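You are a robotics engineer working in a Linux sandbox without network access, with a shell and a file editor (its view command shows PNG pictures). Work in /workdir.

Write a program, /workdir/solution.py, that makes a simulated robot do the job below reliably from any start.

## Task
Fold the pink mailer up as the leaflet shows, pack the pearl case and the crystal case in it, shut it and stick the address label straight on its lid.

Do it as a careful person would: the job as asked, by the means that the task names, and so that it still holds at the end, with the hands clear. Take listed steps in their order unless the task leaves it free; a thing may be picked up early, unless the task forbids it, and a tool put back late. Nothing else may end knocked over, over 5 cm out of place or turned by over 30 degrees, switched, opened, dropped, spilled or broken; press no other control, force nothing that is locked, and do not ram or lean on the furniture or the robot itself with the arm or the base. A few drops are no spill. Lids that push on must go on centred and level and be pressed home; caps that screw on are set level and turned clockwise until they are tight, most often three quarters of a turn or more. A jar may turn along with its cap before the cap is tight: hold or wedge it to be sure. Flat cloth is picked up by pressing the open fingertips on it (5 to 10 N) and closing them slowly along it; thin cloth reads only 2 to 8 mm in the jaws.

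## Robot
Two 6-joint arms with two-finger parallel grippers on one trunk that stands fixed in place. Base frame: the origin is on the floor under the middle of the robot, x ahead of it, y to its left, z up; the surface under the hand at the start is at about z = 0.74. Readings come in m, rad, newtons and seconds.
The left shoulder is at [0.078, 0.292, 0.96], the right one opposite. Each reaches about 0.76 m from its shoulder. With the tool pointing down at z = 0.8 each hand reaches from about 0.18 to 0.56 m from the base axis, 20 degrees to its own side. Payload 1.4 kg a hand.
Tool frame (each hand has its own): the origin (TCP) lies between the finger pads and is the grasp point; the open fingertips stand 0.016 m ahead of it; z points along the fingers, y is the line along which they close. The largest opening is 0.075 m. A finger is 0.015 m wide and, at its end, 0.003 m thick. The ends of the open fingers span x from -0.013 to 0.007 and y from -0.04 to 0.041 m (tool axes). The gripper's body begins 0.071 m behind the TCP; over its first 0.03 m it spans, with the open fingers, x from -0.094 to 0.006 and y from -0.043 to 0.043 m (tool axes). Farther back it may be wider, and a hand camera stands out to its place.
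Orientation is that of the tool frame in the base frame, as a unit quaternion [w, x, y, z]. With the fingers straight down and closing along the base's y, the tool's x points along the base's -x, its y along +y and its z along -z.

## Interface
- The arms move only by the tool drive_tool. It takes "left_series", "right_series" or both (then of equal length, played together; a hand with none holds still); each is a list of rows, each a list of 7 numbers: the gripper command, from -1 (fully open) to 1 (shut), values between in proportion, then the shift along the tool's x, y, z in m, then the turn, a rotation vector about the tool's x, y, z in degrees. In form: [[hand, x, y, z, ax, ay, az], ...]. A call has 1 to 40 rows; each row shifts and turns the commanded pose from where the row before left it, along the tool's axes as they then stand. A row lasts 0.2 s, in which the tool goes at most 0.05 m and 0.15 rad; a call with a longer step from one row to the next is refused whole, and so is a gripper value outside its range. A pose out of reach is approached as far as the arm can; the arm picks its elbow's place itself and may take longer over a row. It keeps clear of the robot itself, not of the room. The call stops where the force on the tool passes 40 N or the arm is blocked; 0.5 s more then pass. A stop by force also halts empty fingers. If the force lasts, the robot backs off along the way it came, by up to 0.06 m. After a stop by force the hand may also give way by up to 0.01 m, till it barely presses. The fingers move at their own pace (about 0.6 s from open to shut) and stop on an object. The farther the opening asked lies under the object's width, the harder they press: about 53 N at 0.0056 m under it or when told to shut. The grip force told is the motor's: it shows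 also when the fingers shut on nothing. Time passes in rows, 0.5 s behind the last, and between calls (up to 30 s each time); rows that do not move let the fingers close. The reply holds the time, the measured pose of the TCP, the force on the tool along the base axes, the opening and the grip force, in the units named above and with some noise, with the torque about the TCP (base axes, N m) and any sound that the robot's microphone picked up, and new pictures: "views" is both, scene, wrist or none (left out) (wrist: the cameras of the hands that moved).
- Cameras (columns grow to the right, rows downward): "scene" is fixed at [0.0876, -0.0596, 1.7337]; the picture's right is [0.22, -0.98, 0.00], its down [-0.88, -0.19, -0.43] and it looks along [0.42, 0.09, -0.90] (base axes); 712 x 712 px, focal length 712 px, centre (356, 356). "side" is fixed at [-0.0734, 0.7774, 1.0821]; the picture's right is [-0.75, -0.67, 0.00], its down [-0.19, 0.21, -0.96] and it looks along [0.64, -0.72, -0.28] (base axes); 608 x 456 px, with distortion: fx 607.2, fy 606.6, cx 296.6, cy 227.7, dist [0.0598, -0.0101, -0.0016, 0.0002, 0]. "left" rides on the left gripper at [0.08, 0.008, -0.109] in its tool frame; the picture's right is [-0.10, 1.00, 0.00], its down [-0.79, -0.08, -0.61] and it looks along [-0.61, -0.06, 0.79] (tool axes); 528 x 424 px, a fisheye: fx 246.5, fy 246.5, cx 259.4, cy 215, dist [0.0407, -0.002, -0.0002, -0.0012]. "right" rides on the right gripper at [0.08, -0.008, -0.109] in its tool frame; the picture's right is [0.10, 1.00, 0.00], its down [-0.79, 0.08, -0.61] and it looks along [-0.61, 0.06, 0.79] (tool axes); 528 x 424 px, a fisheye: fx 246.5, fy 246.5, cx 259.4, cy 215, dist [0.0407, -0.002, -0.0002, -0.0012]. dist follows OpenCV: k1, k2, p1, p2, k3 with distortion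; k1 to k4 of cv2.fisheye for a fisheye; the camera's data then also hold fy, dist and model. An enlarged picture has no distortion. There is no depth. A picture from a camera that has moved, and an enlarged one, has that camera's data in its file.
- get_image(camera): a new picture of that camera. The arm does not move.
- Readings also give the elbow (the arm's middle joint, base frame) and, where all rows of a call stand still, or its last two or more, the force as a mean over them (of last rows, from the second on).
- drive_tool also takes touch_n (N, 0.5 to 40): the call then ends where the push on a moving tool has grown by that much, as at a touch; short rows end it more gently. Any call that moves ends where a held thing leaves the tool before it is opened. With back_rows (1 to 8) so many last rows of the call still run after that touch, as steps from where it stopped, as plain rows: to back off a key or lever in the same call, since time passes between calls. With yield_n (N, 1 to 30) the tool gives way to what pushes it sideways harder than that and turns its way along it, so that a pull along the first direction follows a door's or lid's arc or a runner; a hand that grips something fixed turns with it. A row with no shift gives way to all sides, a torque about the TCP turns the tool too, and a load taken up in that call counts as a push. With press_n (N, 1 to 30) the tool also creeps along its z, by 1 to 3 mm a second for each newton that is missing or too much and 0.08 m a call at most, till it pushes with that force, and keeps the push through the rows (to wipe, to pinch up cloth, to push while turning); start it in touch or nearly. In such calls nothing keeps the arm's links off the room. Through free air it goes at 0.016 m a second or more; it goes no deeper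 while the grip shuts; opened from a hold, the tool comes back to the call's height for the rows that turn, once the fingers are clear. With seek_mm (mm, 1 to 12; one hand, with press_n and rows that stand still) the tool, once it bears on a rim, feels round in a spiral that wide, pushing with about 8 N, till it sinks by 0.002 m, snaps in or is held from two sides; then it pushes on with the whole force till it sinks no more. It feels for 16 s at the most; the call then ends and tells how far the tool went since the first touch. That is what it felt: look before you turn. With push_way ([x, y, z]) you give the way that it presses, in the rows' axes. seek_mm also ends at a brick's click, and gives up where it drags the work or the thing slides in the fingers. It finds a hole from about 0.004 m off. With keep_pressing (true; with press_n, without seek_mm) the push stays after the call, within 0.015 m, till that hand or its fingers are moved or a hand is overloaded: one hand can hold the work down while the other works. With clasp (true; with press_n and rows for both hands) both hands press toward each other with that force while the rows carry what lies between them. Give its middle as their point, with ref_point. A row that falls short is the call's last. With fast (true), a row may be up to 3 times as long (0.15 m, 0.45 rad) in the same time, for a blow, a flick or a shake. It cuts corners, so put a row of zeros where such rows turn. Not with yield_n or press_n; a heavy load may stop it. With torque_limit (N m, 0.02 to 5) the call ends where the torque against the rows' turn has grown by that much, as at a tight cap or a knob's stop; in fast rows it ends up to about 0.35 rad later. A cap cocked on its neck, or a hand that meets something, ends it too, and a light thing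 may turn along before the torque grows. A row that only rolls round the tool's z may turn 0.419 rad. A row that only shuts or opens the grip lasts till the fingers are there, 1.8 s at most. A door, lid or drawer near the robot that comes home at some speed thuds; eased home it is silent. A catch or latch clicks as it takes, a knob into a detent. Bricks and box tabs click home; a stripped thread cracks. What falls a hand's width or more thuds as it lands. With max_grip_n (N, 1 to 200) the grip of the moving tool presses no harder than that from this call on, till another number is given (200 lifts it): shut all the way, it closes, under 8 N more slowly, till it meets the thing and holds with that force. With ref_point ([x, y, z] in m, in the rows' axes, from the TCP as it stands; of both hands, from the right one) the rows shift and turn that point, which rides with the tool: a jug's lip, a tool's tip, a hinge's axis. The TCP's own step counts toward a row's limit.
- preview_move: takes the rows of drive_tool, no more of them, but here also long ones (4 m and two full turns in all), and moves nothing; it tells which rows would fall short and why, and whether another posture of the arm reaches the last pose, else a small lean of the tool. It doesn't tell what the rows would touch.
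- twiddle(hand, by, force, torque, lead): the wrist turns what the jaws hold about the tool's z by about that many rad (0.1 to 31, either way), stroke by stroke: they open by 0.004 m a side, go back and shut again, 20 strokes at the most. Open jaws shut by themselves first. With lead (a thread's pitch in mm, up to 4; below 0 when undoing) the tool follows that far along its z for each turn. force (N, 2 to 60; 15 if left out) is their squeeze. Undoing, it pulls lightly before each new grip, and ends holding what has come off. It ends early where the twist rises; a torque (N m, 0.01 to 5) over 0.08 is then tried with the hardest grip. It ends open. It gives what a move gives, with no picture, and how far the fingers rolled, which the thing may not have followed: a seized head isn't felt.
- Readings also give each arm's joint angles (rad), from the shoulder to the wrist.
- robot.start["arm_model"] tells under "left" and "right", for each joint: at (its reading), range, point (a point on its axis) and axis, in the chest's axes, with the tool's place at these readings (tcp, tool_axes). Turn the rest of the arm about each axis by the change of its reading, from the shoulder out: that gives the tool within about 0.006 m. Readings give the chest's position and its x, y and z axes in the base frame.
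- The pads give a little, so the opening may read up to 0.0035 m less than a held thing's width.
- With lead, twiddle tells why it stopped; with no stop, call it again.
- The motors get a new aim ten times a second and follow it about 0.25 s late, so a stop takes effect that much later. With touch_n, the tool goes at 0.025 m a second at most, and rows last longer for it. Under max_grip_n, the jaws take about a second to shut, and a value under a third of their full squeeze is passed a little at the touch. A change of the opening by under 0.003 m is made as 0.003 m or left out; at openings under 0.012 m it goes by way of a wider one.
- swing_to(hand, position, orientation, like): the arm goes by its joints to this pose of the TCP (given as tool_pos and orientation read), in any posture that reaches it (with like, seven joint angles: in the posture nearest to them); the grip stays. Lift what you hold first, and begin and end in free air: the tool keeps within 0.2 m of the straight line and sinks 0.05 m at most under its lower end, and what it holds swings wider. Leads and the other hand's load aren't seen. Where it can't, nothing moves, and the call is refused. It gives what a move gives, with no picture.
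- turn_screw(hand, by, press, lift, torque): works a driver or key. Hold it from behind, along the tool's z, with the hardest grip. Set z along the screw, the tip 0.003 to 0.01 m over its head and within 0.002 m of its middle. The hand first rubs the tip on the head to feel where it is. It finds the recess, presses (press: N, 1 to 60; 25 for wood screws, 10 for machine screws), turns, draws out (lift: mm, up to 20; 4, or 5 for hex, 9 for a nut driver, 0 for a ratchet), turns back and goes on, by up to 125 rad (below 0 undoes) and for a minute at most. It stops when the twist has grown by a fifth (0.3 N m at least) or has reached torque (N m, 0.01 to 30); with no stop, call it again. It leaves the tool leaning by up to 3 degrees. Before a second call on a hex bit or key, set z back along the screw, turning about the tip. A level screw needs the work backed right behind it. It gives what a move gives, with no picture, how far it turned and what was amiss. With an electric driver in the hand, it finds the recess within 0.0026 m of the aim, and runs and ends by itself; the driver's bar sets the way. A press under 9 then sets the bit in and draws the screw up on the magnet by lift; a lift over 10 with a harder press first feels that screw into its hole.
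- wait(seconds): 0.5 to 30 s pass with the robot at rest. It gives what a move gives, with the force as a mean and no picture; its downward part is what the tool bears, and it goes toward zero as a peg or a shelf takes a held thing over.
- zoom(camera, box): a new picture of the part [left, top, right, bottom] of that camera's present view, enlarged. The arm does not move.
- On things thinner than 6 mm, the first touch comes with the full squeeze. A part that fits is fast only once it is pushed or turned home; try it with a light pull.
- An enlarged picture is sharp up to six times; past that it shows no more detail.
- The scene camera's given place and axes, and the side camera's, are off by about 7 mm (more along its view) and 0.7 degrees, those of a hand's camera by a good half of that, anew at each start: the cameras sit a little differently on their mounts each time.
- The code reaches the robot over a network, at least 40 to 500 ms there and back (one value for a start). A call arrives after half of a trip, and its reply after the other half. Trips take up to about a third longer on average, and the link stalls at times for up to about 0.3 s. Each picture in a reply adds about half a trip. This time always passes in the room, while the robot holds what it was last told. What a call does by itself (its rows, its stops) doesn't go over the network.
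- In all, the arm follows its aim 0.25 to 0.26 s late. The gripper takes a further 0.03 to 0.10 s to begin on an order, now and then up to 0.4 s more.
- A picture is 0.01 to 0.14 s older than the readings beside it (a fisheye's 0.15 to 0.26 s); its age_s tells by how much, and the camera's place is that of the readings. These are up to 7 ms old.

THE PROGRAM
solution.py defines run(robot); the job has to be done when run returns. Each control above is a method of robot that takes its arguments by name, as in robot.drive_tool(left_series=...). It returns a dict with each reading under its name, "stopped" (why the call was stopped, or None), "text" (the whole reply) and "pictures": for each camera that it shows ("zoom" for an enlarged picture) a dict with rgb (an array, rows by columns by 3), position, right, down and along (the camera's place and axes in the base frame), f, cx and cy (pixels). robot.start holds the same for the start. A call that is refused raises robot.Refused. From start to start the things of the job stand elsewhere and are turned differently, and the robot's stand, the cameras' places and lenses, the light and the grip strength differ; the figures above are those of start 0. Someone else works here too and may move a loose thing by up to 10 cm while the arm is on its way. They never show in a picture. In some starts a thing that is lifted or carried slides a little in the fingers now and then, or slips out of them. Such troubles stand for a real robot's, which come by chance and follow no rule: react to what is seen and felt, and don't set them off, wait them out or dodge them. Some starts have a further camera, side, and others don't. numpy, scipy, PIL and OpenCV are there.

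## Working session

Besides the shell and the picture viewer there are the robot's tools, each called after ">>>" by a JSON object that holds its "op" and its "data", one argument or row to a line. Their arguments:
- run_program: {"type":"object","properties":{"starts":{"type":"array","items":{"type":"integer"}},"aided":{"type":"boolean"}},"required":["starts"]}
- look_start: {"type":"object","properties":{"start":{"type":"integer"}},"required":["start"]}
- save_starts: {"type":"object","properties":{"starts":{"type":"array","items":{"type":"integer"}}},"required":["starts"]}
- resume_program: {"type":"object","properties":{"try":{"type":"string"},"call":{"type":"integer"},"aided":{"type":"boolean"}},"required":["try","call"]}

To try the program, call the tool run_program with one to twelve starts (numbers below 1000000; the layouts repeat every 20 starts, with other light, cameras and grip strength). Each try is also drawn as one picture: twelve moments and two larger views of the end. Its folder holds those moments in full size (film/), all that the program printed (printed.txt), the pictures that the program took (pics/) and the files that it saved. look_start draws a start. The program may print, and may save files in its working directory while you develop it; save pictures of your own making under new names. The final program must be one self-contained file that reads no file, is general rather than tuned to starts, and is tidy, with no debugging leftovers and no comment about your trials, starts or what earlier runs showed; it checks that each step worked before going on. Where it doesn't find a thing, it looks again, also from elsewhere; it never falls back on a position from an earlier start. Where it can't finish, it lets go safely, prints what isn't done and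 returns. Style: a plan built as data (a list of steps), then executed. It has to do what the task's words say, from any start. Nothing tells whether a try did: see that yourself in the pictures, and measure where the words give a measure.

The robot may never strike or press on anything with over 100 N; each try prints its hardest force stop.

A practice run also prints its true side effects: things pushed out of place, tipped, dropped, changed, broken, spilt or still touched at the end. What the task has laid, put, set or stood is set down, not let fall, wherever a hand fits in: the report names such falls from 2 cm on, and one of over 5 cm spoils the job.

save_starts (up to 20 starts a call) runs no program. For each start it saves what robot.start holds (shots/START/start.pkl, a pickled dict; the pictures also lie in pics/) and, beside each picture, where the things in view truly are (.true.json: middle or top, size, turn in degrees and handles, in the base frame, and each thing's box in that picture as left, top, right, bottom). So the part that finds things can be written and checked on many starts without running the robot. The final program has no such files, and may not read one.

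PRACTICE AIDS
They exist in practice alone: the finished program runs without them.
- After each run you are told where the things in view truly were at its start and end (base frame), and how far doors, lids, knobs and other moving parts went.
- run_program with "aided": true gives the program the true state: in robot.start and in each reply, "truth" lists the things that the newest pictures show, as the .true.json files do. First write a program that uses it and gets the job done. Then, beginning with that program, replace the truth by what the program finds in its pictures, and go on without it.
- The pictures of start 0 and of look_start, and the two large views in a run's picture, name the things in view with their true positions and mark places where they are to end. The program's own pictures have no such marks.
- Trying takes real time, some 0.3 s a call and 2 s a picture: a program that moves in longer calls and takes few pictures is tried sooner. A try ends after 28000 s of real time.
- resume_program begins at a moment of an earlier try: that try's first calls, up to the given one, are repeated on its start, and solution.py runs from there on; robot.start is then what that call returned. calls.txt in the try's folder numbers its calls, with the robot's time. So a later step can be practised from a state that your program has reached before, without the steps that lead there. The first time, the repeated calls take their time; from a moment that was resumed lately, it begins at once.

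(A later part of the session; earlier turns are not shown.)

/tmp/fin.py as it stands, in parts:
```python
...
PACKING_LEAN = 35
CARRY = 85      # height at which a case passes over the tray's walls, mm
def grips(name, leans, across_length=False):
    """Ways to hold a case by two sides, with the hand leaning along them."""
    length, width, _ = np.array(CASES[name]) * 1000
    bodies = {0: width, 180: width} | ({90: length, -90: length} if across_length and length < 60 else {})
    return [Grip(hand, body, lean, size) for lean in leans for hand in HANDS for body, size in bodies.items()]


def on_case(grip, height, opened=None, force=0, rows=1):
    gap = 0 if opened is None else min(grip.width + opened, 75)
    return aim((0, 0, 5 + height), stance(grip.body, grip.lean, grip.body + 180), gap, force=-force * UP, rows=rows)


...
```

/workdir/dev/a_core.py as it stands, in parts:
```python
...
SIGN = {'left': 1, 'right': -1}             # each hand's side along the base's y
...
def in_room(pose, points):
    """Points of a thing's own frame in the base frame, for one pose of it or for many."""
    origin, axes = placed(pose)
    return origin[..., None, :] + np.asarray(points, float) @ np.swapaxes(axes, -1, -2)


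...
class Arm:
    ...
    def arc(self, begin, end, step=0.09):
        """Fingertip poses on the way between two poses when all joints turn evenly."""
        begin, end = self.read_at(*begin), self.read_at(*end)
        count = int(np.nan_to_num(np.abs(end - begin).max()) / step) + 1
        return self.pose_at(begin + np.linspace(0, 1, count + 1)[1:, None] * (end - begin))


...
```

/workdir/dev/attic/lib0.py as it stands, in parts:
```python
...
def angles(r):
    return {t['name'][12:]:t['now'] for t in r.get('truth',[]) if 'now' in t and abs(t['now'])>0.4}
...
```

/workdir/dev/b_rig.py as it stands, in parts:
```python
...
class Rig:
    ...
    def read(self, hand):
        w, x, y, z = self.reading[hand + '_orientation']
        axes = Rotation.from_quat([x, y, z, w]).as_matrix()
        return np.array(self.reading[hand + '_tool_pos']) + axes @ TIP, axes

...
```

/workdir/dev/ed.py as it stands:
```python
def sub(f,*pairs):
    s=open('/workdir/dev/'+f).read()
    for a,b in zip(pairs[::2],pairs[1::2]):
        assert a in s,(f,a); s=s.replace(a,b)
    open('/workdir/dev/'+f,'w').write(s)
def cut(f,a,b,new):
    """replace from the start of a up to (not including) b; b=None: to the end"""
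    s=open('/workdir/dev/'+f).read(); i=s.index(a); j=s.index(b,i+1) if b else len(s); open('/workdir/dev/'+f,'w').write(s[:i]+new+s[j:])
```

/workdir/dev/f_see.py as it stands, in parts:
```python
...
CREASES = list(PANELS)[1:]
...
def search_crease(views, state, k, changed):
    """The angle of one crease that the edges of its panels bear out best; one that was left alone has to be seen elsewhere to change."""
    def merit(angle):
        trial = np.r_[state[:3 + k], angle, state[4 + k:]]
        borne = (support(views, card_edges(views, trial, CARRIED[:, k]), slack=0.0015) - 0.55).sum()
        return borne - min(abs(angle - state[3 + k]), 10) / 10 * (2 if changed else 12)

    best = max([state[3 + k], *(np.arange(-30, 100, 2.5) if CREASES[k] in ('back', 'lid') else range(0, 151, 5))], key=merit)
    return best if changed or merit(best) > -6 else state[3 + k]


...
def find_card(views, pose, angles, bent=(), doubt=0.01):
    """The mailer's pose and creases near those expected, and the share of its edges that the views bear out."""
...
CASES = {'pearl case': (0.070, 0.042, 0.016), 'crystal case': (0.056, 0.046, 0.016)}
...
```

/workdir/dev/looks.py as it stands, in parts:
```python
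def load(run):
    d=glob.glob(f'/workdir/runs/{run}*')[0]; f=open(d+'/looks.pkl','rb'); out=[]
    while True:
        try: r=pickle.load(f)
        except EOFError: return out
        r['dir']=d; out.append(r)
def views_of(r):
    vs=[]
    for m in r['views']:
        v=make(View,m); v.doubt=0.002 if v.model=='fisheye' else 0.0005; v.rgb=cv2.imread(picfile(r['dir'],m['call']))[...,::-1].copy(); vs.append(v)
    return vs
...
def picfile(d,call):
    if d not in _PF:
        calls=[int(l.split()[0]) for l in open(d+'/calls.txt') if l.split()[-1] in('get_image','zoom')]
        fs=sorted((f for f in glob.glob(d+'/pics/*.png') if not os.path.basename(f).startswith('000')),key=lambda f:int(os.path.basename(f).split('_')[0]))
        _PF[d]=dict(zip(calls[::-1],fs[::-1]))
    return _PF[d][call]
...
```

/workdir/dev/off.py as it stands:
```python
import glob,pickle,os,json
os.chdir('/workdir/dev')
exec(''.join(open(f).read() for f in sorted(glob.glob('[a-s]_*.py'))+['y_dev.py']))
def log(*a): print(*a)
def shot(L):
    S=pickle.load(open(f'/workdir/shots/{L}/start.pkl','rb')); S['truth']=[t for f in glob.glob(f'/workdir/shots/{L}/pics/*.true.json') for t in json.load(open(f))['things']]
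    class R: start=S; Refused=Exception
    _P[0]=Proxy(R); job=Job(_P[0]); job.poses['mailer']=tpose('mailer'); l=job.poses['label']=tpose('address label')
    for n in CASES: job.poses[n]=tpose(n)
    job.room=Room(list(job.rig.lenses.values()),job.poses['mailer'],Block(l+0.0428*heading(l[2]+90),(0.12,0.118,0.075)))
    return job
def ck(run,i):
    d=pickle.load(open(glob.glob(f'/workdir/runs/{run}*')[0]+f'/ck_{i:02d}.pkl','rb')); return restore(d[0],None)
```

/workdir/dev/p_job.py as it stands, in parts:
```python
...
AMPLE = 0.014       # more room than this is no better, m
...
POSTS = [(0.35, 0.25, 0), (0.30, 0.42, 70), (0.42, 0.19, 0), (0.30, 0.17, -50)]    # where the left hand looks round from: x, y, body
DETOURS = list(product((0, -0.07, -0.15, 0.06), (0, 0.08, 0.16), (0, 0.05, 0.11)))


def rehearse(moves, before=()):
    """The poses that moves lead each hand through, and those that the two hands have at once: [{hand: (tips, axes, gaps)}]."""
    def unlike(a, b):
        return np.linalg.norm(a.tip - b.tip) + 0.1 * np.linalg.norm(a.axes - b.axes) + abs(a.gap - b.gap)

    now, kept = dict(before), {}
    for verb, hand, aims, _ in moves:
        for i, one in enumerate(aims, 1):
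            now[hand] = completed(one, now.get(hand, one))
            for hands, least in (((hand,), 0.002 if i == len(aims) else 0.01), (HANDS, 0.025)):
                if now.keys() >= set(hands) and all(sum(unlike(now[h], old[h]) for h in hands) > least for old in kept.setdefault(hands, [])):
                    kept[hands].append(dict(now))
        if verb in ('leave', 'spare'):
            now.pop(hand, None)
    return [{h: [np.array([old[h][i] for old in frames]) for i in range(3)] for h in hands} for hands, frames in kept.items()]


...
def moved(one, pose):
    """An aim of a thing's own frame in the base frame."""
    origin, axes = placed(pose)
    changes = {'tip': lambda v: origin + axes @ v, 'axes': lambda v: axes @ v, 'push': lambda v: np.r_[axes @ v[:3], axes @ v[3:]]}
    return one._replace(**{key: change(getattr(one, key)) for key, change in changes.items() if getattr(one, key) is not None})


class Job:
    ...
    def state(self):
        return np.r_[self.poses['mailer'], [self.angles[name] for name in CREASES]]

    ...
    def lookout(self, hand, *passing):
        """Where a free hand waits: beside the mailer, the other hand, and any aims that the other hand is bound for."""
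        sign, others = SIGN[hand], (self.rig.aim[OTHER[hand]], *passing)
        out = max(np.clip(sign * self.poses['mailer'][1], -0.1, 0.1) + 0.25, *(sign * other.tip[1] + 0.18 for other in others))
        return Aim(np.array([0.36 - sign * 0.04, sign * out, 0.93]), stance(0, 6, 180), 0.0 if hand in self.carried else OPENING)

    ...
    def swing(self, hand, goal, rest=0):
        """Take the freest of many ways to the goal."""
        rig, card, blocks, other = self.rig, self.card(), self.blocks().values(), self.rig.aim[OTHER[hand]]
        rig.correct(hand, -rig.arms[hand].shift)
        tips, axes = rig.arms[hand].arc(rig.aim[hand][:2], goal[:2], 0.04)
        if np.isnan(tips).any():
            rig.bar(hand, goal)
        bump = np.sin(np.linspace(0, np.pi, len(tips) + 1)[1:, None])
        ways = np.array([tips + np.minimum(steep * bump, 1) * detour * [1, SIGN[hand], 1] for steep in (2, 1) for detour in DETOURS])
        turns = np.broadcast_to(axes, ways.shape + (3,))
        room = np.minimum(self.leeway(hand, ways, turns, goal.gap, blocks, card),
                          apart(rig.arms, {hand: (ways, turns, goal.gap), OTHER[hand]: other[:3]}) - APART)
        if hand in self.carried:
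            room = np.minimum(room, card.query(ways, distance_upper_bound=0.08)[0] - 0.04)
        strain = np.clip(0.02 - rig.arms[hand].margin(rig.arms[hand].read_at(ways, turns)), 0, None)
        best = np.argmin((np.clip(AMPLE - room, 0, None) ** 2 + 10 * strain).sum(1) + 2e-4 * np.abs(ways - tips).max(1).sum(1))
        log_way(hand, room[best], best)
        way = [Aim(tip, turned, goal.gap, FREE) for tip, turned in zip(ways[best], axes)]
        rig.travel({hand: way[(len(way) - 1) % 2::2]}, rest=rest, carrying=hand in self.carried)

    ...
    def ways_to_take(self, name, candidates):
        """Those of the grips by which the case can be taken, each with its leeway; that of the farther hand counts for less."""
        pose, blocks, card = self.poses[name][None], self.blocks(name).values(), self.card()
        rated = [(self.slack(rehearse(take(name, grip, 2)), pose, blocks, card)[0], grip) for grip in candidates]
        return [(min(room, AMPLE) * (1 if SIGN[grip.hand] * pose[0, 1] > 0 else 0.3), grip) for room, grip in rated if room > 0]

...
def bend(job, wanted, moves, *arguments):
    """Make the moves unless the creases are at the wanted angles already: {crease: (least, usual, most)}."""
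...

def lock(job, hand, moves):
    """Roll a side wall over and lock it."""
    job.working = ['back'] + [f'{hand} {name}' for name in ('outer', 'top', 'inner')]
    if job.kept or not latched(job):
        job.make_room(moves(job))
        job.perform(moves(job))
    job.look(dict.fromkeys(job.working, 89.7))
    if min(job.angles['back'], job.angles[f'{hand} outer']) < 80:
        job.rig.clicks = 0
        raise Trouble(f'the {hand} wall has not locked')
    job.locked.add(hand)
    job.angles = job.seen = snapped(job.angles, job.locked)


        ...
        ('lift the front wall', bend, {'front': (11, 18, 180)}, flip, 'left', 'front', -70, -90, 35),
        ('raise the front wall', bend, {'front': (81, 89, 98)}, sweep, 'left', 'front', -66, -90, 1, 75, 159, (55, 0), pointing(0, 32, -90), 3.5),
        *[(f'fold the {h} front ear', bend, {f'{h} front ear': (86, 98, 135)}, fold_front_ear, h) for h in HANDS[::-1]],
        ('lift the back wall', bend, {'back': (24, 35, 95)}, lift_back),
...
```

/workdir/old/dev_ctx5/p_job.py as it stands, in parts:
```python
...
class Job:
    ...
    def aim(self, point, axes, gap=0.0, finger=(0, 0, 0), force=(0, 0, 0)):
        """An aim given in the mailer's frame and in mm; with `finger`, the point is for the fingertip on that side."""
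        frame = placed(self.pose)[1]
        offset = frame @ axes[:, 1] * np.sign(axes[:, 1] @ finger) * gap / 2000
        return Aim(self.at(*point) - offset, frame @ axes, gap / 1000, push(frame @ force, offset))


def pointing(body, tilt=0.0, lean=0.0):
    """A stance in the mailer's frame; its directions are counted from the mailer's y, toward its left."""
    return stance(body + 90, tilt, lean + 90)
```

```bash
cd /workdir/dev; python - <<'E'
import sys; sys.path.insert(0,'/workdir/dev')
from ed import *
sub('f_see.py',"""    best = max([state[3 + k], *(np.arange(-30, 100, 2.5) if CREASES[k] in ('back', 'lid') else range(0, 151, 5))], key=merit)
""","""    least = -20 if 'front ear' in CREASES[k] else 0
    best = max([state[3 + k], *(np.arange(-30, 100, 2.5) if CREASES[k] in ('back', 'lid') else range(least, 151, 5))], key=merit)
""")
sub('p_job.py',"""DETOURS = list(product((0, -0.07, -0.15, 0.06), (0, 0.08, 0.16), (0, 0.05, 0.11)))
""","""DETOURS = list(product((2, 1), product((0, -0.07, -0.15, 0.06), (0, 0.08, 0.16), (0, 0.05, 0.11))))    # how early a way bulges, and how far
CASE_DETOURS = list(product((5, 2, 1), product((0, -0.07, -0.15, 0.06), (0, 0.08, 0.16, 0.24), (0, 0.05, 0.11, 0.18))))
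""")
sub('p_job.py',"""        tips, axes = rig.arms[hand].arc(rig.aim[hand][:2], goal[:2], 0.04)
""","""        step, detours = (0.02, CASE_DETOURS) if self.carried.get(hand) in CASES else (0.04, DETOURS)
        tips, axes = rig.arms[hand].arc(rig.aim[hand][:2], goal[:2], step)
""")
sub('p_job.py',"for steep in (2, 1) for detour in DETOURS])","for steep, detour in detours])")
E
grep -n "def arc" -A14 a_core.py b_rig.py; grep -n "def travel" -A32 b_rig.py
cat > t48.py <<'E'
exec(open('off.py').read())
import time
job=ck('131_start119',15); print(job.poses['mailer'],{k:round(v) for k,v in job.angles.items()})
def log_way(h,room,best): print('  room',(room*1000).round().astype(int),best,CASE_DETOURS[best])
got={}
job.rig.travel=lambda ways,**k: got.update(ways)
NEW=CASE_DETOURS
for m,case in (((0.34,0,-92),(0.549,0.205,-146)),((0.36,0.0,-90),(0.569,0.256,124)),((0.34,0,-90),(0.394,0.397,-64)),((0.34,0,-90),(0.56,0.1,-16))):
    job.poses['mailer']=np.array(m,float); job.poses['pearl case']=np.array(case,float); job.poses['crystal case']=np.array([0.366,0.316,56.]); job.carried={}
    ways=job.ways_to_take('pearl case',grips('pearl case',[PACKING_LEAN]))
    for _,grip in ways[:2]:
        if grip.hand!='left': continue
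        goal=np.r_[in_room(job.poses['mailer'], [(0.03, 0.004, 0)])[0, :2], job.poses['mailer'][2] + 90 - grip.body]
        for nm in ('label','pearl case'):
            job.carried={'left':nm}; job.rig.aim['right']=job.lookout('right')
            job.rig.aim['left']=moved(on_case(grip,CARRY),np.array(case,float)); t=time.time()
            print(case,grip,nm); job.swing('left',moved(on_case(grip,CARRY),goal)); print('   ',f'{time.time()-t:.1f}s',[tuple((100*a.tip).round().astype(int).tolist()) for a in got['left']])
E
cat > t49.py <<'E'
exec(open('off.py').read()); exec(open('looks.py').read())
n=0
for f in sorted(glob.glob('/workdir/runs/1[12]*/looks.pkl'))[::-1]:
    for r in load(f.split('/')[3]):
        if r.get('bent') and r['bent'].get('front',0)>70 and len(r['bent'])==1:
            if n==0: print(r.keys())
            n+=1
            try: vs=views_of(r)
            except Exception as e: continue
            T=r.get('T') or r.get('truth') or {}
            out=[]
            for bent in (r['bent'],r['bent']|{'left front ear':0,'right front ear':0}):
                p,A,q=find_card(vs,r['pose'],r['angles']|bent,bent); out.append([round(A[k]) for k in ('front','left front ear','right front ear')]+[round(q,2)])
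            print(f.split('/')[3],out,[round(T[k]) for k in ('front','left front ear','right front ear') if k in T],flush=True)
    if n>13: break
E
grep -n "def record" -A8 y_dev.py; (timeout 50 python t49.py > /tmp/t49.txt 2>&1 &) ; timeout 50 python t48.py; sleep 8; cat /tmp/t49.txt
```

```text
a_core.py:195:    def arc(self, begin, end, step=0.09):
a_core.py-196-        """Fingertip poses on the way between two poses when all joints turn evenly."""
a_core.py-197-        begin, end = self.read_at(*begin), self.read_at(*end)
a_core.py-198-        count = int(np.nan_to_num(np.abs(end - begin).max()) / step) + 1
a_core.py-199-        return self.pose_at(begin + np.linspace(0, 1, count + 1)[1:, None] * (end - begin))
a_core.py-200-
a_core.py-201-
a_core.py-202-# ---------------------------------------------------------------- cameras
a_core.py-203-
a_core.py-204-CELL = 0.005
a_core.py-205-GRID = np.stack(np.broadcast_arrays(np.arange(-0.1, 0.95, CELL)[:, None], np.arange(-0.75, 0.75, CELL), TABLE), -1)
a_core.py-206-
a_core.py-207-
a_core.py-208-class View:
a_core.py-209-    """A picture with its camera's pose and lens."""
134:    def travel(self, ways, **options):
135-        """Swing hands through free air along their lists of aims."""
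136-        self.trim.update({h: np.zeros(6) for h in ways})
137-        stop = self.play(ways, step=0.04, swing=0.12, **options)
138-        if stop:
139-            raise Trouble(f'a hand was held up on its way: {stop}')
140-        for h in ways:      # an overloaded hand gives way without a word
141-            if h in self.adrift or np.linalg.norm(self.where(h)[0] - self.aim[h].tip) > 0.012:
142-                self.anchor(h)
143-
144-    def direct(self, hand, goal):
145-        """The aims that lead to a goal with all joints turning evenly."""
146-        return [Aim(*pose, goal.gap, FREE) for pose in zip(*self.arms[hand].arc(self.aim[hand][:2], goal[:2]))]
147-
148-    def anchor(self, hand):
149-        """Give the hand its present command anew as an absolute pose, since a stop leaves it unknown."""
150-        tip, axes = self.command[hand]
151-        x, y, z, w = Rotation.from_matrix(axes).as_quat().tolist()
152-        self.call('swing_to', hand=hand, position=(tip - axes @ TIP).tolist(), orientation=[w, x, y, z],
153-                  like=list(self.reading[hand + '_joint angles']))
154-        self.adrift.discard(hand)
155-
156-    def leap(self, hand, goal):
157-        """Let the robot find its own way to a goal in free air."""
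158-        self.rows(hand, [completed(goal._replace(push=FREE), self.aim[hand])])
159-        self.anchor(hand)
160-
161-    def rows(self, hand, track):
162-        arm, rows = self.arms[hand], []
163-        for aim in track:
164-            posture = arm.read_at(aim.tip, aim.axes)
165-            tip, axes = arm.pose(posture + self.trim[hand] + arm.give(posture, aim.push, SERVO + FLEX))
166-            old_tip, old_axes = self.command[hand]
45:def record(kind,job,views,**more):
46-    A=tang(min([v.call for v in views]+[_P[0].n]))
47-    pickle.dump(dict(kind=kind,views=[meta(v) for v in views],pose=job.poses['mailer'],angles=dict(job.angles),tangles=A,truth={n:t for n,t in _P[0].T.items() if 'now' not in t},busy=list(job.busy),step=STEP[0],**more),open('looks.pkl','ab')); return A
48-def terr(n,p,per=360):
49-    n={'label':'address label'}.get(n,n)
50-    if n not in _P[0].T or p is None: return '?'
51-    e=p-tpose(n); return f'{e[0]*1000:.0f},{e[1]*1000:.0f},{wrap(e[2],per):.1f}'
52-def log_look(s,views,bent,pose,A,q):
53-    T=record('look',s,views,bent=bent); d=pose-s.poses['mailer']
[  0.3518  -0.017  -91.844 ] {'front': 93, 'back': 90, 'lid': -2, 'tuck': 0, 'left front ear': 90, 'left back ear': 90, 'left wing': 0, 'left outer': 90, 'left top': 90, 'left inner': 90, 'right front ear': 90, 'right back ear': 90, 'right wing': 0, 'right outer': 90, 'right top': 90, 'right inner': 90}
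(0.549, 0.205, -146) Grip(hand='left', body=180, lean=35, width=np.float64(42.0)) label
  room [40 81 81 81 81 81 81 33 26 17 15 19 29 57 34 22  2] 14 (5, (0, 0.24, 0.11))
    0.1s [(52, 22, 87), (45, 23, 94), (43, 20, 94), (41, 17, 94), (39, 14, 94), (36, 11, 94), (33, 9, 94), (32, 5, 91), (34, -3, 83)]
(0.549, 0.205, -146) Grip(hand='left', body=180, lean=35, width=np.float64(42.0)) pearl case
  room [22 26 48 81 81 69 68 68 68 68 67 67 39 35 32 31 29 29 31 32 35 38 64 64 64 64 63 57 57 36 28 22 16  2] 83 (2, (-0.07, 0, 0.18))
    0.9s [(52, 19, 90), (48, 17, 96), (45, 15, 101), (44, 13, 101), (43, 12, 101), (42, 10, 101), (41, 9, 101), (40, 7, 101), (39, 6, 101), (37, 4, 101), (36, 3, 101), (35, 2, 101), (33, 1, 101), (32, 0, 101), (32, -1, 96), (33, -2, 90), (34, -3, 83)]
(0.569, 0.256, 124) Grip(hand='left', body=180, lean=35, width=np.float64(42.0)) label
  room [81 81 81 81 81 81 81 81 81 81 81 81 81 81 81 81 81 81 81 81 37 33 30 28 27 27 28 29 28 27 28 29 31 34 37 81 81 39 34 29 25 20 15  9] 14 (5, (0, 0.24, 0.11))
    0.4s [(54, 26, 86), (52, 27, 89), (49, 27, 92), (47, 27, 93), (46, 26, 93), (45, 24, 93), (44, 23, 93), (44, 21, 93), (43, 20, 93), (42, 19, 93), (41, 17, 93), (40, 16, 93), (39, 15, 93), (38, 13, 93), (37, 12, 93), (36, 11, 93), (35, 10, 93), (34, 9, 93), (34, 7, 92), (35, 3, 89), (35, 0, 86), (36, -3, 83)]
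(0.569, 0.256, 124) Grip(hand='left', body=180, lean=35, width=np.float64(42.0)) pearl case
  room [81 81 81 81 72 56 56 57 58 58 59 60 60 61 61 62 62 63 63 63 64 64 65 65 65 66 66 66 66 67 67 67 67 68 68 68 38 36 34 32 30 29 27 26 26 25 25 25 25 26 26 27 28 29 30 32 34 35 37 39 68 68 68 68 67 67 67 67 67 66 66 66 65
 65 65 65 64 62 59 55 52 56 65 74 31 20  9] 19 (5, (-0.07, 0, 0.18))
    1.5s [(55, 25, 86), (53, 24, 93), (50, 24, 99), (49, 23, 101), (48, 22, 101), (48, 21, 101), (48, 20, 101), (47, 20, 100), (47, 19, 100), (46, 18, 100), (46, 17, 100), (45, 16, 100), (45, 16, 100), (45, 15, 100), (44, 14, 100), (44, 14, 100), (43, 13, 100), (43, 12, 100), (42, 11, 100), (42, 11, 100), (41, 10, 100), (41, 9, 100), (40, 9, 100), (40, 8, 100), (39, 7, 100), (39, 7, 100), (38, 6, 100), (38, 6, 100), (37, 5, 100), (37, 4, 100), (36, 4, 100), (36, 3, 100), (35, 3, 100), (35, 2, 100), (34, 1, 100), (34, 1, 100), (33, 0, 100), (33, 0, 101), (32, -1, 101), (32, -1, 101), (31, -2, 101), (32, -2, 96), (34, -3, 89), (36, -3, 83)]
(0.394, 0.397, -64) Grip(hand='left', body=0, lean=35, width=np.float64(42.0)) label
  room [81 81 81 81 81 81 81 81 78 71 72 74 76 79 81 81 81 81 81 81 81 81 81 81 81 81 81 81 81 81 81 81 81 81 81 81 81 81 81 81 73 68 67 39 38 38 39 69 70 65 62 64 39 35 31 27 24 20 14  7  3] 11 (5, (0, 0.16, 0.18))
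    0.6s [(39, 39, 84), (38, 38, 86), (36, 37, 88), (35, 36, 90), (34, 35, 92), (33, 34, 93), (33, 33, 93), (34, 31, 93), (34, 30, 93), (34, 29, 93), (34, 28, 93), (34, 26, 93), (34, 25, 93), (34, 24, 93), (34, 22, 93), (34, 21, 93), (34, 19, 93), (34, 18, 93), (33, 16, 93), (33, 15, 93), (33, 13, 93), (33, 12, 93), (32, 10, 93), (32, 8, 93), (31, 7, 93), (31, 5, 93), (32, 4, 91), (32, 2, 89), (33, 0, 87), (34, -1, 85), (34, -3, 83)]
(0.394, 0.397, -64) Grip(hand='left', body=0, lean=35, width=np.float64(42.0)) pearl case
  room [81 81 81 81 81 76 63 53 54 56 57 59 60 61 63 64 65 67 68 69 70 72 73 74 75 76 78 79 80 81 81 81 81 81 81 81 81 81 81 81 81 81 81 81 81 81 81 81 81 81 81 81 81 81 81 81 81 81 81 81 81 81 81 81 81 81 81 81 81 81 81 81 81
 81 81 81 81 81 81 81 81 73 69 68 68 67 40 39 38 38 38 38 38 39 39 69 70 70 67 65 63 61 59 56 54 52 50 47 45 43 40 38 35 33 38 44 50 39 26 14  5  3] 18 (5, (-0.07, 0, 0.11))
    2.4s [(38, 39, 86), (36, 39, 88), (34, 38, 91), (33, 38, 94), (33, 37, 93), (33, 37, 93), (33, 36, 93), (33, 35, 93), (33, 35, 93), (33, 34, 93), (33, 34, 93), (33, 33, 93), (33, 33, 93), (34, 32, 93), (34, 31, 93), (34, 31, 93), (34, 30, 93), (34, 30, 93), (34, 29, 93), (34, 28, 93), (34, 28, 93), (34, 27, 93), (34, 26, 93), (34, 26, 93), (34, 25, 93), (34, 24, 93), (34, 24, 93), (34, 23, 93), (34, 22, 93), (34, 22, 93), (34, 21, 93), (34, 20, 93), (34, 19, 93), (34, 19, 93), (34, 18, 93), (33, 17, 93), (33, 16, 93), (33, 16, 93), (33, 15, 93), (33, 14, 93), (33, 13, 93), (33, 12, 93), (33, 12, 93), (32, 11, 93), (32, 10, 93), (32, 9, 93), (32, 8, 93), (32, 8, 93), (31, 7, 93), (31, 6, 93), (31, 5, 93), (31, 4, 93), (30, 4, 93), (30, 3, 93), (30, 2, 93), (29, 1, 94), (29, 0, 94), (30, -1, 91), (32, -1, 88), (33, -2, 86), (34, -3, 83)]
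(0.394, 0.397, -64) Grip(hand='left', body=180, lean=35, width=np.float64(42.0)) label
  room [21 31 39 27 17 21 26 30 35 39 43 48 52 57 61 37 34 30 23 20 22 27 33 66 36 29 22 13  3] 11 (5, (0, 0.16, 0.18))
    0.2s [(39, 38, 85), (37, 36, 90), (35, 33, 94), (36, 30, 93), (36, 27, 93), (36, 24, 93), (36, 20, 93), (36, 17, 93), (35, 14, 93), (35, 11, 93), (34, 8, 93), (32, 5, 93), (32, 2, 92), (33, 0, 88), (34, -3, 83)]
(0.394, 0.397, -64) Grip(hand='left', body=180, lean=35, width=np.float64(42.0)) pearl case
  room [34 56 48 42 45 48 50 53 55 58 60 63 65 67 70 72 74 76 79 81 81 81 81 81 81 81 81 81 81 81 81 81 81 81 81 81 81 81 81 81 81 81 81 81 81 77 72 66 61 55 50 44 39 34 42 39 14  3] 22 (5, (-0.07, 0.08, 0.11))
    0.9s [(36, 43, 89), (34, 45, 94), (34, 44, 94), (35, 42, 94), (35, 41, 94), (35, 39, 93), (36, 38, 93), (36, 36, 93), (36, 35, 93), (36, 33, 93), (36, 32, 93), (36, 30, 93), (36, 28, 93), (36, 27, 93), (36, 25, 93), (36, 24, 93), (35, 22, 93), (35, 21, 93), (35, 19, 93), (34, 18, 93), (34, 16, 93), (33, 15, 93), (32, 13, 93), (32, 12, 94), (31, 10, 94), (30, 9, 94), (29, 8, 94), (32, 3, 89), (34, -3, 83)]
(0.56, 0.1, -16) Grip(hand='left', body=0, lean=35, width=np.float64(42.0)) label
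  room [53 81 81 81 81 81 81 81 81 81 39 81 81 81 69 57 52 33 20  3] 17 (5, (-0.07, 0, 0.05))
    0.2s [(50, 18, 90), (45, 22, 94), (43, 20, 94), (40, 19, 94), (38, 17, 94), (36, 16, 94), (34, 15, 94), (32, 14, 94), (32, 7, 90), (34, -3, 83)]
(0.56, 0.1, -16) Grip(hand='left', body=0, lean=35, width=np.float64(42.0)) pearl case
  room [28 37 51 81 81 81 81 81 40 37 34 31 29 27 26 25 25 25 26 27 29 31 34 36 39 81 80 76 70 64 58 53 52 56 35 29 23 16  3] 83 (2, (-0.07, 0, 0.18))
    0.9s [(54, 9, 86), (51, 8, 92), (48, 7, 97), (45, 6, 101), (44, 6, 101), (43, 5, 101), (42, 4, 101), (41, 3, 101), (40, 2, 101), (39, 2, 101), (37, 1, 101), (36, 0, 101), (35, 0, 101), (34, -1, 101), (33, -1, 101), (32, -2, 101), (31, -2, 100), (32, -2, 94), (33, -3, 89), (34, -3, 83)]
dict_keys(['kind', 'views', 'pose', 'angles', 'tangles', 'truth', 'busy', 'step', 'bent', 'dir'])
128_start100 [[86, -8, 0, np.float64(0.88)], [86, -8, 1, np.float64(0.88)]] []
125_start97 [[85, 0, 0, np.float64(0.77)], [85, -5, -2, np.float64(0.78)]] []
124_start99 [[85, 0, -7, np.float64(0.85)], [85, 0, -7, np.float64(0.85)]] []
124_start98 [[85, 0, 0, np.float64(0.87)], [85, -5, -7, np.float64(0.87)]] []
124_start96 [[84, 0, 0, np.float64(0.87)], [84, -3, -2, np.float64(0.88)]] []
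124_start95 [[85, 0, 0, np.float64(0.9)], [87, -5, -4, np.float64(0.9)]] []
124_start94 [[87, -6, -8, np.float64(0.89)], [87, -6, -8, np.float64(0.89)]] []
124_start93 [[85, 0, 0, np.float64(0.89)], [85, -3, -1, np.float64(0.89)]] []
124_start92 [[83, -4, 0, np.float64(0.86)], [84, -3, -2, np.float64(0.86)]] []
124_start91 [[85, 0, 0, np.float64(0.86)], [85, -1, 0, np.float64(0.86)]] []
```

```bash
cd /workdir/dev; python - <<'E'
import sys; sys.path.insert(0,'/workdir/dev')
from ed import *
sub('p_job.py',"""        step, detours = (0.02, CASE_DETOURS) if self.carried.get(hand) in CASES else (0.04, DETOURS)
        tips, axes = rig.arms[hand].arc(rig.aim[hand][:2], goal[:2], step)
""","""        ample, detours = (2.5 * AMPLE, CASE_DETOURS) if self.carried.get(hand) in CASES else (AMPLE, DETOURS)
        tips, axes = rig.arms[hand].arc(rig.aim[hand][:2], goal[:2], 0.04)
""")
sub('p_job.py',"best = np.argmin((np.clip(AMPLE - room, 0, None)","best = np.argmin((np.clip(ample - room, 0, None)")
E
cat > t50.py <<'E'
exec(open('off.py').read()); exec(open('looks.py').read())
d=glob.glob('/workdir/runs/133_start125')[0]
for c in (419,421,425,434,444):
    f=picfile(d,c); j=json.load(open(f[:-4]+'.json')); print(c,os.path.basename(f),{k:np.round(j[k],3).tolist() for k in ('position','right','down','along') if k in j} or j)
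f=picfile(d,421); j=json.load(open(f[:-4]+'.json')); j['rgb']=cv2.imread(f)[...,::-1].copy()
print(j.keys())
E
python t50.py; sed -n '208,232p' a_core.py; timeout 50 python t48.py | grep -A2 "pearl case" | cut -c1-420; sed -n 1,21p n_cases.py
```

```text
419 469_left.png {'position': [0.255, 0.254, 1.091], 'right': [0.062, 0.998, 0.018], 'down': [0.678, -0.055, 0.733], 'along': [0.732, -0.032, -0.68]}
421 471_scene.png {'position': [0.115, -0.251, 1.712], 'right': [0.642, -0.766, 0.0], 'down': [-0.694, -0.582, -0.424], 'along': [0.325, 0.272, -0.906]}
425 475_left.png {'position': [0.431, 0.13, 0.874], 'right': [-0.51, 0.859, 0.043], 'down': [0.274, 0.115, 0.955], 'along': [0.815, 0.499, -0.294]}
434 484_left.png {'position': [0.219, 0.063, 0.891], 'right': [-0.054, 0.998, 0.044], 'down': [0.296, -0.026, 0.955], 'along': [0.954, 0.065, -0.294]}
444 494_left.png {'position': [0.229, 0.353, 1.049], 'right': [0.065, 0.998, 0.02], 'down': [0.729, -0.062, 0.682], 'along': [0.682, -0.029, -0.731]}
dict_keys(['position', 'right', 'down', 'along', 'f', 'cx', 'cy', 'age_s', 'rgb'])
class View:
    """A picture with its camera's pose and lens."""

    def __init__(self, picture):
        self.rgb = picture['rgb']
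        self.size = np.array(self.rgb.shape[1::-1])
        self.position = np.array(picture['position'], float)
        self.axes = orthonormal(np.array([picture['right'], picture['down'], picture['along']], float).T)
        self.focal = np.array([picture['f'], picture.get('fy', picture['f'])], float)
        self.centre = np.array([picture['cx'], picture['cy']], float)
        self.model = picture.get('model')
        self.dist = picture.get('dist')
        self.doubt = 0.002 if self.model == 'fisheye' else 0.0005     # how far the camera may be from its place, m

    @cached_property
    def colours(self):
        return Colours(self.rgb)

    def scale(self, points):
        """Pixels per m at these points."""
        return self.focal[0] / np.linalg.norm(points.mean(0) - self.position)

    def lens(self, local):
        """Pixels of points that are given in the camera's frame."""
        if self.model == 'fisheye':
(0.549, 0.205, -146) Grip(hand='left', body=180, lean=35, width=np.float64(42.0)) pearl case
  room [81 81 81 81 81 81 81 81 81 81 81 81 79 67 55 42  2] 13 (5, (0, 0.24, 0.05))
    0.3s [(54, 41, 88), (52, 39, 88), (50, 36, 88), (48, 33, 88), (46, 30, 88), (43, 27, 88), (40, 25, 88), (37, 23, 88), (34, -3, 83)]
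--
(0.569, 0.256, 124) Grip(hand='left', body=180, lean=35, width=np.float64(42.0)) pearl case
  room [81 81 57 63 69 76 81 81 81 81 81 81 81 81 81 81 81 81 81 81 81 81 81 81 81 81 81 81 81 81 81 80 76 72 70 68 68 69 66 59 52 63 30  9] 26 (5, (-0.07, 0.16, 0.11))
    0.7s [(51, 35, 91), (49, 38, 94), (48, 37, 94), (47, 35, 93), (46, 34, 93), (45, 32, 93), (44, 31, 93), (44, 29, 93), (43, 28, 93), (42, 27, 93), (41, 25, 93), (40, 24, 93), (39, 23, 93), (38, 21, 93), (37, 20, 93), (36, 19, 93), (35, 18, 93), (34, 17, 93), (33, 16, 94), (32, 15, 94), (32, 9, 91), (36, -3, 83)]
--
(0.394, 0.397, -64) Grip(hand='left', body=0, lean=35, width=np.float64(42.0)) pearl case
  room [81 81 76 53 56 59 61 64 67 69 72 74 76 79 81 81 81 81 81 81 81 81 81 81 81 81 81 81 81 81 81 81 81 81 81 81 81 81 81 81 73 68 67 39 38 38 39 69 70 65 61 56 52 47 43 38 33 44 39 14  3] 18 (5, (-0.07, 0, 0.11))
    0.8s [(38, 39, 86), (34, 38, 91), (33, 37, 93), (33, 36, 93), (33, 35, 93), (33, 34, 93), (33, 33, 93), (34, 31, 93), (34, 30, 93), (34, 29, 93), (34, 28, 93), (34, 26, 93), (34, 25, 93), (34, 24, 93), (34, 22, 93), (34, 21, 93), (34, 19, 93), (34, 18, 93), (33, 16, 93), (33, 15, 93), (33, 13, 93), (33, 12, 93), (32, 10, 93), (32, 8, 93), (31, 7, 93), (31, 5, 93), (30, 4, 93), (30, 2, 93), (29, 0, 94), (32, -1, 8
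--
(0.394, 0.397, -64) Grip(hand='left', body=180, lean=35, width=np.float64(42.0)) pearl case
  room [56 42 48 53 58 63 67 72 76 81 81 81 81 81 81 81 81 81 81 81 81 81 77 66 55 44 34 39  3] 22 (5, (-0.07, 0.08, 0.11))
    0.3s [(36, 43, 89), (34, 44, 94), (35, 41, 94), (36, 38, 93), (36, 35, 93), (36, 32, 93), (36, 28, 93), (36, 25, 93), (35, 22, 93), (35, 19, 93), (34, 16, 93), (32, 13, 93), (31, 10, 94), (29, 8, 94), (34, -3, 83)]
--
(0.56, 0.1, -16) Grip(hand='left', body=0, lean=35, width=np.float64(42.0)) pearl case
  room [81 81 81 81 81 81 81 81 36 35 35 38 81 80 69 57 46 35 39  3] 23 (5, (-0.07, 0.08, 0.18))
    0.2s [(47, 16, 101), (45, 14, 101), (43, 12, 101), (40, 11, 101), (38, 9, 101), (36, 8, 101), (34, 7, 101), (32, 6, 101), (30, 6, 101), (34, -3, 83)]


# ---------------------------------------------------------------- the cases

Grip = namedtuple('Grip', 'hand body lean width')
PACKING_LEAN = 35
CARRY = 85      # height at which a case passes over the tray's walls, mm


def grips(name, leans, across_length=False):
    """Ways to hold a case by two sides, with the hand leaning along them."""
    length, width, _ = np.array(CASES[name]) * 1000
    bodies = {0: width, 180: width} | ({90: length, -90: length} if across_length and length < 60 else {})
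    return [Grip(hand, body, lean, size) for lean in leans for hand in HANDS for body, size in bodies.items()]


def on_case(grip, height, opened=None, force=0, rows=1):
    gap = 0 if opened is None else min(grip.width + opened, 75)
    return aim((0, 0, 5 + height), stance(grip.body, grip.lean, grip.body + 180), gap, force=-force * UP, rows=rows)
```

```bash
cd /workdir/dev; python - <<'E'
import sys; sys.path.insert(0,'/workdir/dev')
from ed import *
s=open('p_job.py').read()
a=s.index("DETOURS = list(product((2, 1)"); b=s.index("def rehearse")
s=s[:a]+"DETOURS = list(product((0, -0.07, -0.15, 0.06), (0, 0.08, 0.16), (0, 0.05, 0.11)))\nBERTHS = list(product((0, -0.07, 0.06), (0, 0.08, 0.16, 0.24), (0, 0.05, 0.11, 0.18)))     # the wider ones that a case is carried by\n\n\n"+s[b:]
open('p_job.py','w').write(s)
sub('p_job.py',"""        ample, detours = (2.5 * AMPLE, CASE_DETOURS) if self.carried.get(hand) in CASES else (AMPLE, DETOURS)
""","")
sub('p_job.py',"""        bump = np.sin(np.linspace(0, np.pi, len(tips) + 1)[1:, None])
        ways = np.array([tips + np.minimum(steep * bump, 1) * detour * [1, SIGN[hand], 1] for steep, detour in detours])
""","""        bump = np.sin(np.linspace(0, np.pi, len(tips) + 1)[1:, None])
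        ample, detours, bumps = AMPLE, DETOURS, [np.minimum(2 * bump, 1), bump]
        if self.carried.get(hand) in CASES:     # straight out, across and straight in, so that nothing hooks the standing lid
            tips, axes = (np.concatenate([[first] * 5, rest, [rest[-1]] * 5]) for first, rest in zip(rig.aim[hand], (tips, axes)))
            ample, detours, bumps = 2.5 * AMPLE, BERTHS, [np.r_[np.arange(1, 6), np.full(len(bump), 5), np.arange(4, -1, -1)][:, None] / 5]
        ways = np.array([tips + bump * detour * [1, SIGN[hand], 1] for bump in bumps for detour in detours])
""")
sub('p_job.py',"for first, rest in zip(rig.aim[hand], (tips, axes)))","for first, later in zip(rig.aim[hand], (tips, axes)))")
sub('p_job.py',"[[first] * 5, rest, [rest[-1]] * 5]","[[first] * 5, later, [later[-1]] * 5]")
sub('p_job.py',"""        ('raise the front wall', bend, {'front': (81, 89, 98)}, sweep, 'left', 'front', -66, -90, 1, 75, 159, (55, 0), pointing(0, 32, -90), 3.5),
""","""        ('raise the front wall', raise_front, sweep, 'left', 'front', -66, -90, 1, 75, 159, (55, 0), pointing(0, 32, -90), 3.5),
""")
sub('p_job.py',"""def lock(job, hand, moves):
""","""def raise_front(job, *moves):
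    \"\"\"Each sweep bends the wall's ears farther outward, which makes it look lower than it stands.\"\"\"
    bend(job, {'front': (max(81 - 3 * job.tries, 70), 89, 98), 'left front ear': (-45, -3, 90), 'right front ear': (-45, -3, 90)}, *moves)


def lock(job, hand, moves):
""")
E
sed -i 's/,CASE_DETOURS\[best\]//; /^NEW=/d' t48.py; sed -i 's/for m,case in (/for m,case in (((0.345,0,-95),(0.535,0.195,-146)),((0.36,0,-92),(0.549,0.205,-146)),/' t48.py; timeout 50 python t48.py | grep -A2 "pearl case" | cut -c1-520; grep -n "def swing" -A28 p_job.py
```

```text
(0.549, 0.205, -146) Grip(hand='left', body=180, lean=35, width=np.float64(42.0)) pearl case
  room [52 81 81 81 81 81 81 81 81 81 81 81 81 81 81 78 65 53 42 32 26 24 28 40 53 19  2] 31
    0.1s [(54, 25, 87), (51, 35, 94), (48, 44, 101), (46, 41, 101), (44, 37, 101), (42, 34, 101), (40, 31, 101), (37, 28, 101), (35, 26, 101), (32, 24, 101), (29, 22, 101), (29, 16, 97), (31, 7, 90), (34, -3, 83)]
--
(0.569, 0.256, 124) Grip(hand='left', body=180, lean=35, width=np.float64(42.0)) pearl case
  room [81 81 81 72 34 42 50 57 63 69 76 81 81 81 81 81 81 81 81 81 81 81 81 81 81 81 81 81 81 81 81 81 81 81 81 81 80 76 72 70 68 68 69 66 59 52 45 39 33 47 47 29 19  9] 26
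    0.2s [(54, 32, 87), (51, 38, 92), (50, 41, 94), (49, 39, 94), (48, 38, 94), (47, 36, 93), (47, 34, 93), (46, 33, 93), (45, 31, 93), (44, 30, 93), (43, 29, 93), (42, 27, 93), (41, 26, 93), (40, 25, 93), (39, 23, 93), (38, 22, 93), (37, 21, 93), (36, 20, 93), (35, 19, 93), (34, 17, 93), (33, 16, 94), (32, 15, 94), (31, 14, 94), (30, 13, 94), (31, 10, 92), (34, 3, 87), (36, -3, 83)]
--
(0.394, 0.397, -64) Grip(hand='left', body=0, lean=35, width=np.float64(42.0)) pearl case
  room [81 81 81 65 41 44 47 50 53 56 59 61 64 67 69 72 74 76 79 81 81 81 81 81 81 81 81 81 81 81 81 81 81 81 81 81 81 81 81 81 81 81 81 81 81 73 68 67 39 38 38 39 69 70 65 61 56 52 47 43 38 33 28 23 18 13 27 41 25  6  3] 18
    0.2s [(38, 40, 85), (35, 40, 90), (32, 40, 94), (33, 39, 94), (33, 38, 94), (33, 37, 93), (33, 35, 93), (33, 34, 93), (33, 33, 93), (34, 32, 93), (34, 31, 93), (34, 30, 93), (34, 28, 93), (34, 27, 93), (34, 26, 93), (34, 24, 93), (34, 23, 93), (34, 22, 93), (34, 20, 93), (34, 19, 93), (33, 17, 93), (33, 16, 93), (33, 14, 93), (33, 12, 93), (32, 11, 93), (32, 9, 93), (32, 8, 93), (31, 6, 93), (31, 4, 93), (30, 3, 93), (29, 1, 94), (29, -1, 94), (28, -2, 94), (29, -3, 92), (32, -3, 87), (34, -3, 83)]
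--
(0.394, 0.397, -64) Grip(hand='left', body=180, lean=35, width=np.float64(42.0)) pearl case
  room [37 64 66 64 61 68 75 81 81 81 81 81 81 81 81 81 81 81 81 81 81 81 81 81 81 81 81 77 66 55 44 34 23 13 27 41 25  6  3] 26
    0.1s [(38, 43, 85), (35, 49, 90), (32, 56, 94), (34, 53, 94), (35, 50, 94), (35, 47, 93), (36, 44, 93), (36, 41, 93), (36, 38, 93), (36, 35, 93), (36, 32, 93), (35, 29, 93), (34, 26, 93), (33, 23, 93), (32, 20, 94), (30, 17, 94), (28, 14, 94), (29, 10, 92), (32, 3, 87), (34, -3, 83)]
--
(0.56, 0.1, -16) Grip(hand='left', body=0, lean=35, width=np.float64(42.0)) pearl case
  room [81 81 81 81 81 81 81 81 81 81 81 81 81 81 81 81 80 70 60 51 42 36 31 28 27 28 41 39 19  3] 31
    0.1s [(53, 20, 90), (50, 29, 97), (48, 33, 101), (46, 31, 101), (44, 29, 101), (42, 28, 101), (39, 26, 101), (37, 25, 101), (35, 24, 101), (33, 23, 101), (31, 22, 101), (28, 21, 101), (29, 16, 97), (32, 7, 90), (34, -3, 83)]
128:    def swing(self, hand, goal, rest=0):
129-        """Take the freest of many ways to the goal."""
130-        rig, card, blocks, other = self.rig, self.card(), self.blocks().values(), self.rig.aim[OTHER[hand]]
131-        rig.correct(hand, -rig.arms[hand].shift)
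132-        tips, axes = rig.arms[hand].arc(rig.aim[hand][:2], goal[:2], 0.04)
133-        if np.isnan(tips).any():
134-            rig.bar(hand, goal)
135-        bump = np.sin(np.linspace(0, np.pi, len(tips) + 1)[1:, None])
136-        ample, detours, bumps = AMPLE, DETOURS, [np.minimum(2 * bump, 1), bump]
137-        if self.carried.get(hand) in CASES:     # straight out, across and straight in, so that nothing hooks the standing lid
138-            tips, axes = (np.concatenate([[first] * 5, later, [later[-1]] * 5]) for first, later in zip(rig.aim[hand], (tips, axes)))
139-            ample, detours, bumps = 2.5 * AMPLE, BERTHS, [np.r_[np.arange(1, 6), np.full(len(bump), 5), np.arange(4, -1, -1)][:, None] / 5]
140-        ways = np.array([tips + bump * detour * [1, SIGN[hand], 1] for bump in bumps for detour in detours])
141-        turns = np.broadcast_to(axes, ways.shape + (3,))
142-        room = np.minimum(self.leeway(hand, ways, turns, goal.gap, blocks, card),
143-                          apart(rig.arms, {hand: (ways, turns, goal.gap), OTHER[hand]: other[:3]}) - APART)
144-        if hand in self.carried:
145-            room = np.minimum(room, card.query(ways, distance_upper_bound=0.08)[0] - 0.04)
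146-        strain = np.clip(0.02 - rig.arms[hand].margin(rig.arms[hand].read_at(ways, turns)), 0, None)
147-        best = np.argmin((np.clip(ample - room, 0, None) ** 2 + 10 * strain).sum(1) + 2e-4 * np.abs(ways - tips).max(1).sum(1))
148-        log_way(hand, room[best], best)
149-        way = [Aim(tip, turned, goal.gap, FREE) for tip, turned in zip(ways[best], axes)]
150-        rig.travel({hand: way[(len(way) - 1) % 2::2]}, rest=rest, carrying=hand in self.carried)
151-
152-    def withdraw(self, hand, *passing):
153-        lookout = self.lookout(hand, *passing)
154-        if hand not in self.busy and np.linalg.norm(self.rig.aim[hand].tip - lookout.tip) > 0.05:
155-            try:
156-                self.swing(hand, lookout, rest=2)
```

```bash
cd /workdir/dev; python - <<'E'
import sys; sys.path.insert(0,'/workdir/dev')
from ed import *
sub('p_job.py',"(0, 0.08, 0.16, 0.24), (0, 0.05, 0.11, 0.18)))","(0, 0.08, 0.16), (0, 0.05, 0.11, 0.18)))")
sub('p_job.py',"'left front ear': (-45, -3, 90), 'right front ear': (-45, -3, 90)}","'left front ear': (-45, -3, 60), 'right front ear': (-45, -3, 60)}")
sub('p_job.py','''"""Each sweep bends the wall's ears farther outward, which makes it look lower than it stands."""''','''"""Sweep the front wall up. Its ears may stay bent outward, and a wall that more sweeps raise no farther is taken as it is."""''')
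E
timeout 50 python t48.py | grep -A1 "pearl case" | cut -c1-220; ./bld; (timeout 100 ./dry 7 > /tmp/d7.txt 2>&1 &); timeout 100 ./dry 5 2>&1 | tail -5; sleep 4; cat /tmp/d7.txt; ./snap n; ./fin
```

```text
(0.549, 0.205, -146) Grip(hand='left', body=180, lean=35, width=np.float64(42.0)) pearl case
  room [37 81 81 81 81 81 81 81 81 81 81 81 81 81 81 81 81 72 57 42 27 12 26 40 53 19  2] 19
--
(0.569, 0.256, 124) Grip(hand='left', body=180, lean=35, width=np.float64(42.0)) pearl case
  room [81 81 81 72 34 42 50 57 63 69 76 81 81 81 81 81 81 81 81 81 81 81 81 81 81 81 81 81 81 81 81 81 81 81 81 81 80 76 72 70 68 68 69 66 59 52 45 39 33 47 47 29 19  9] 22
--
(0.394, 0.397, -64) Grip(hand='left', body=0, lean=35, width=np.float64(42.0)) pearl case
  room [81 81 81 65 41 44 47 50 53 56 59 61 64 67 69 72 74 76 79 81 81 81 81 81 81 81 81 81 81 81 81 81 81 81 81 81 81 81 81 81 81 81 81 81 81 73 68 67 39 38 38 39 69 70 65 61 56 52 47 43 38 33 28 23 18 13 27 41 25  6  3
--
(0.394, 0.397, -64) Grip(hand='left', body=180, lean=35, width=np.float64(42.0)) pearl case
  room [37 64 66 64 61 68 75 81 81 81 81 81 81 81 81 81 81 81 81 81 81 81 81 81 81 81 81 77 66 55 44 34 23 13 27 41 25  6  3] 22
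--
(0.56, 0.1, -16) Grip(hand='left', body=0, lean=35, width=np.float64(42.0)) pearl case
  room [41 81 81 81 81 81 81 81 81 81 81 81 81 36 35 35 38 81 80 69 57 46 35 24 13 27 41 40 19  3] 19
built 135508
5 3:31,0,-90r14 8:33,0,-90r14 13:36,-2,-90r14 14:40,4,-102r14 Sp 18:40,0,-90r14 P415,1,35,00005r 23:37,0,-90r14 36s ok
final 127552 2494 lines
```

```bash
sleep 12; cat /tmp/d7.txt; cd /workdir; grep -c "log(" solution.py; grep -n "log_\| log(" solution.py
```

```text
7 3:30,-12,-90r14 4:30,0,-90r10 Sp 4:30,0,-90r10 Sc 4:30,0,-90r14 4:30,0,-90r14 5:31,0,-84r14 8:32,0,-90r9 10:31,0,-78r12 11:31,0,-102r12 12:31,0,-84r14 13:38,0,-90r14 P464,-1,35,00005r 21:39,0,-72r14 57s ok
1
```

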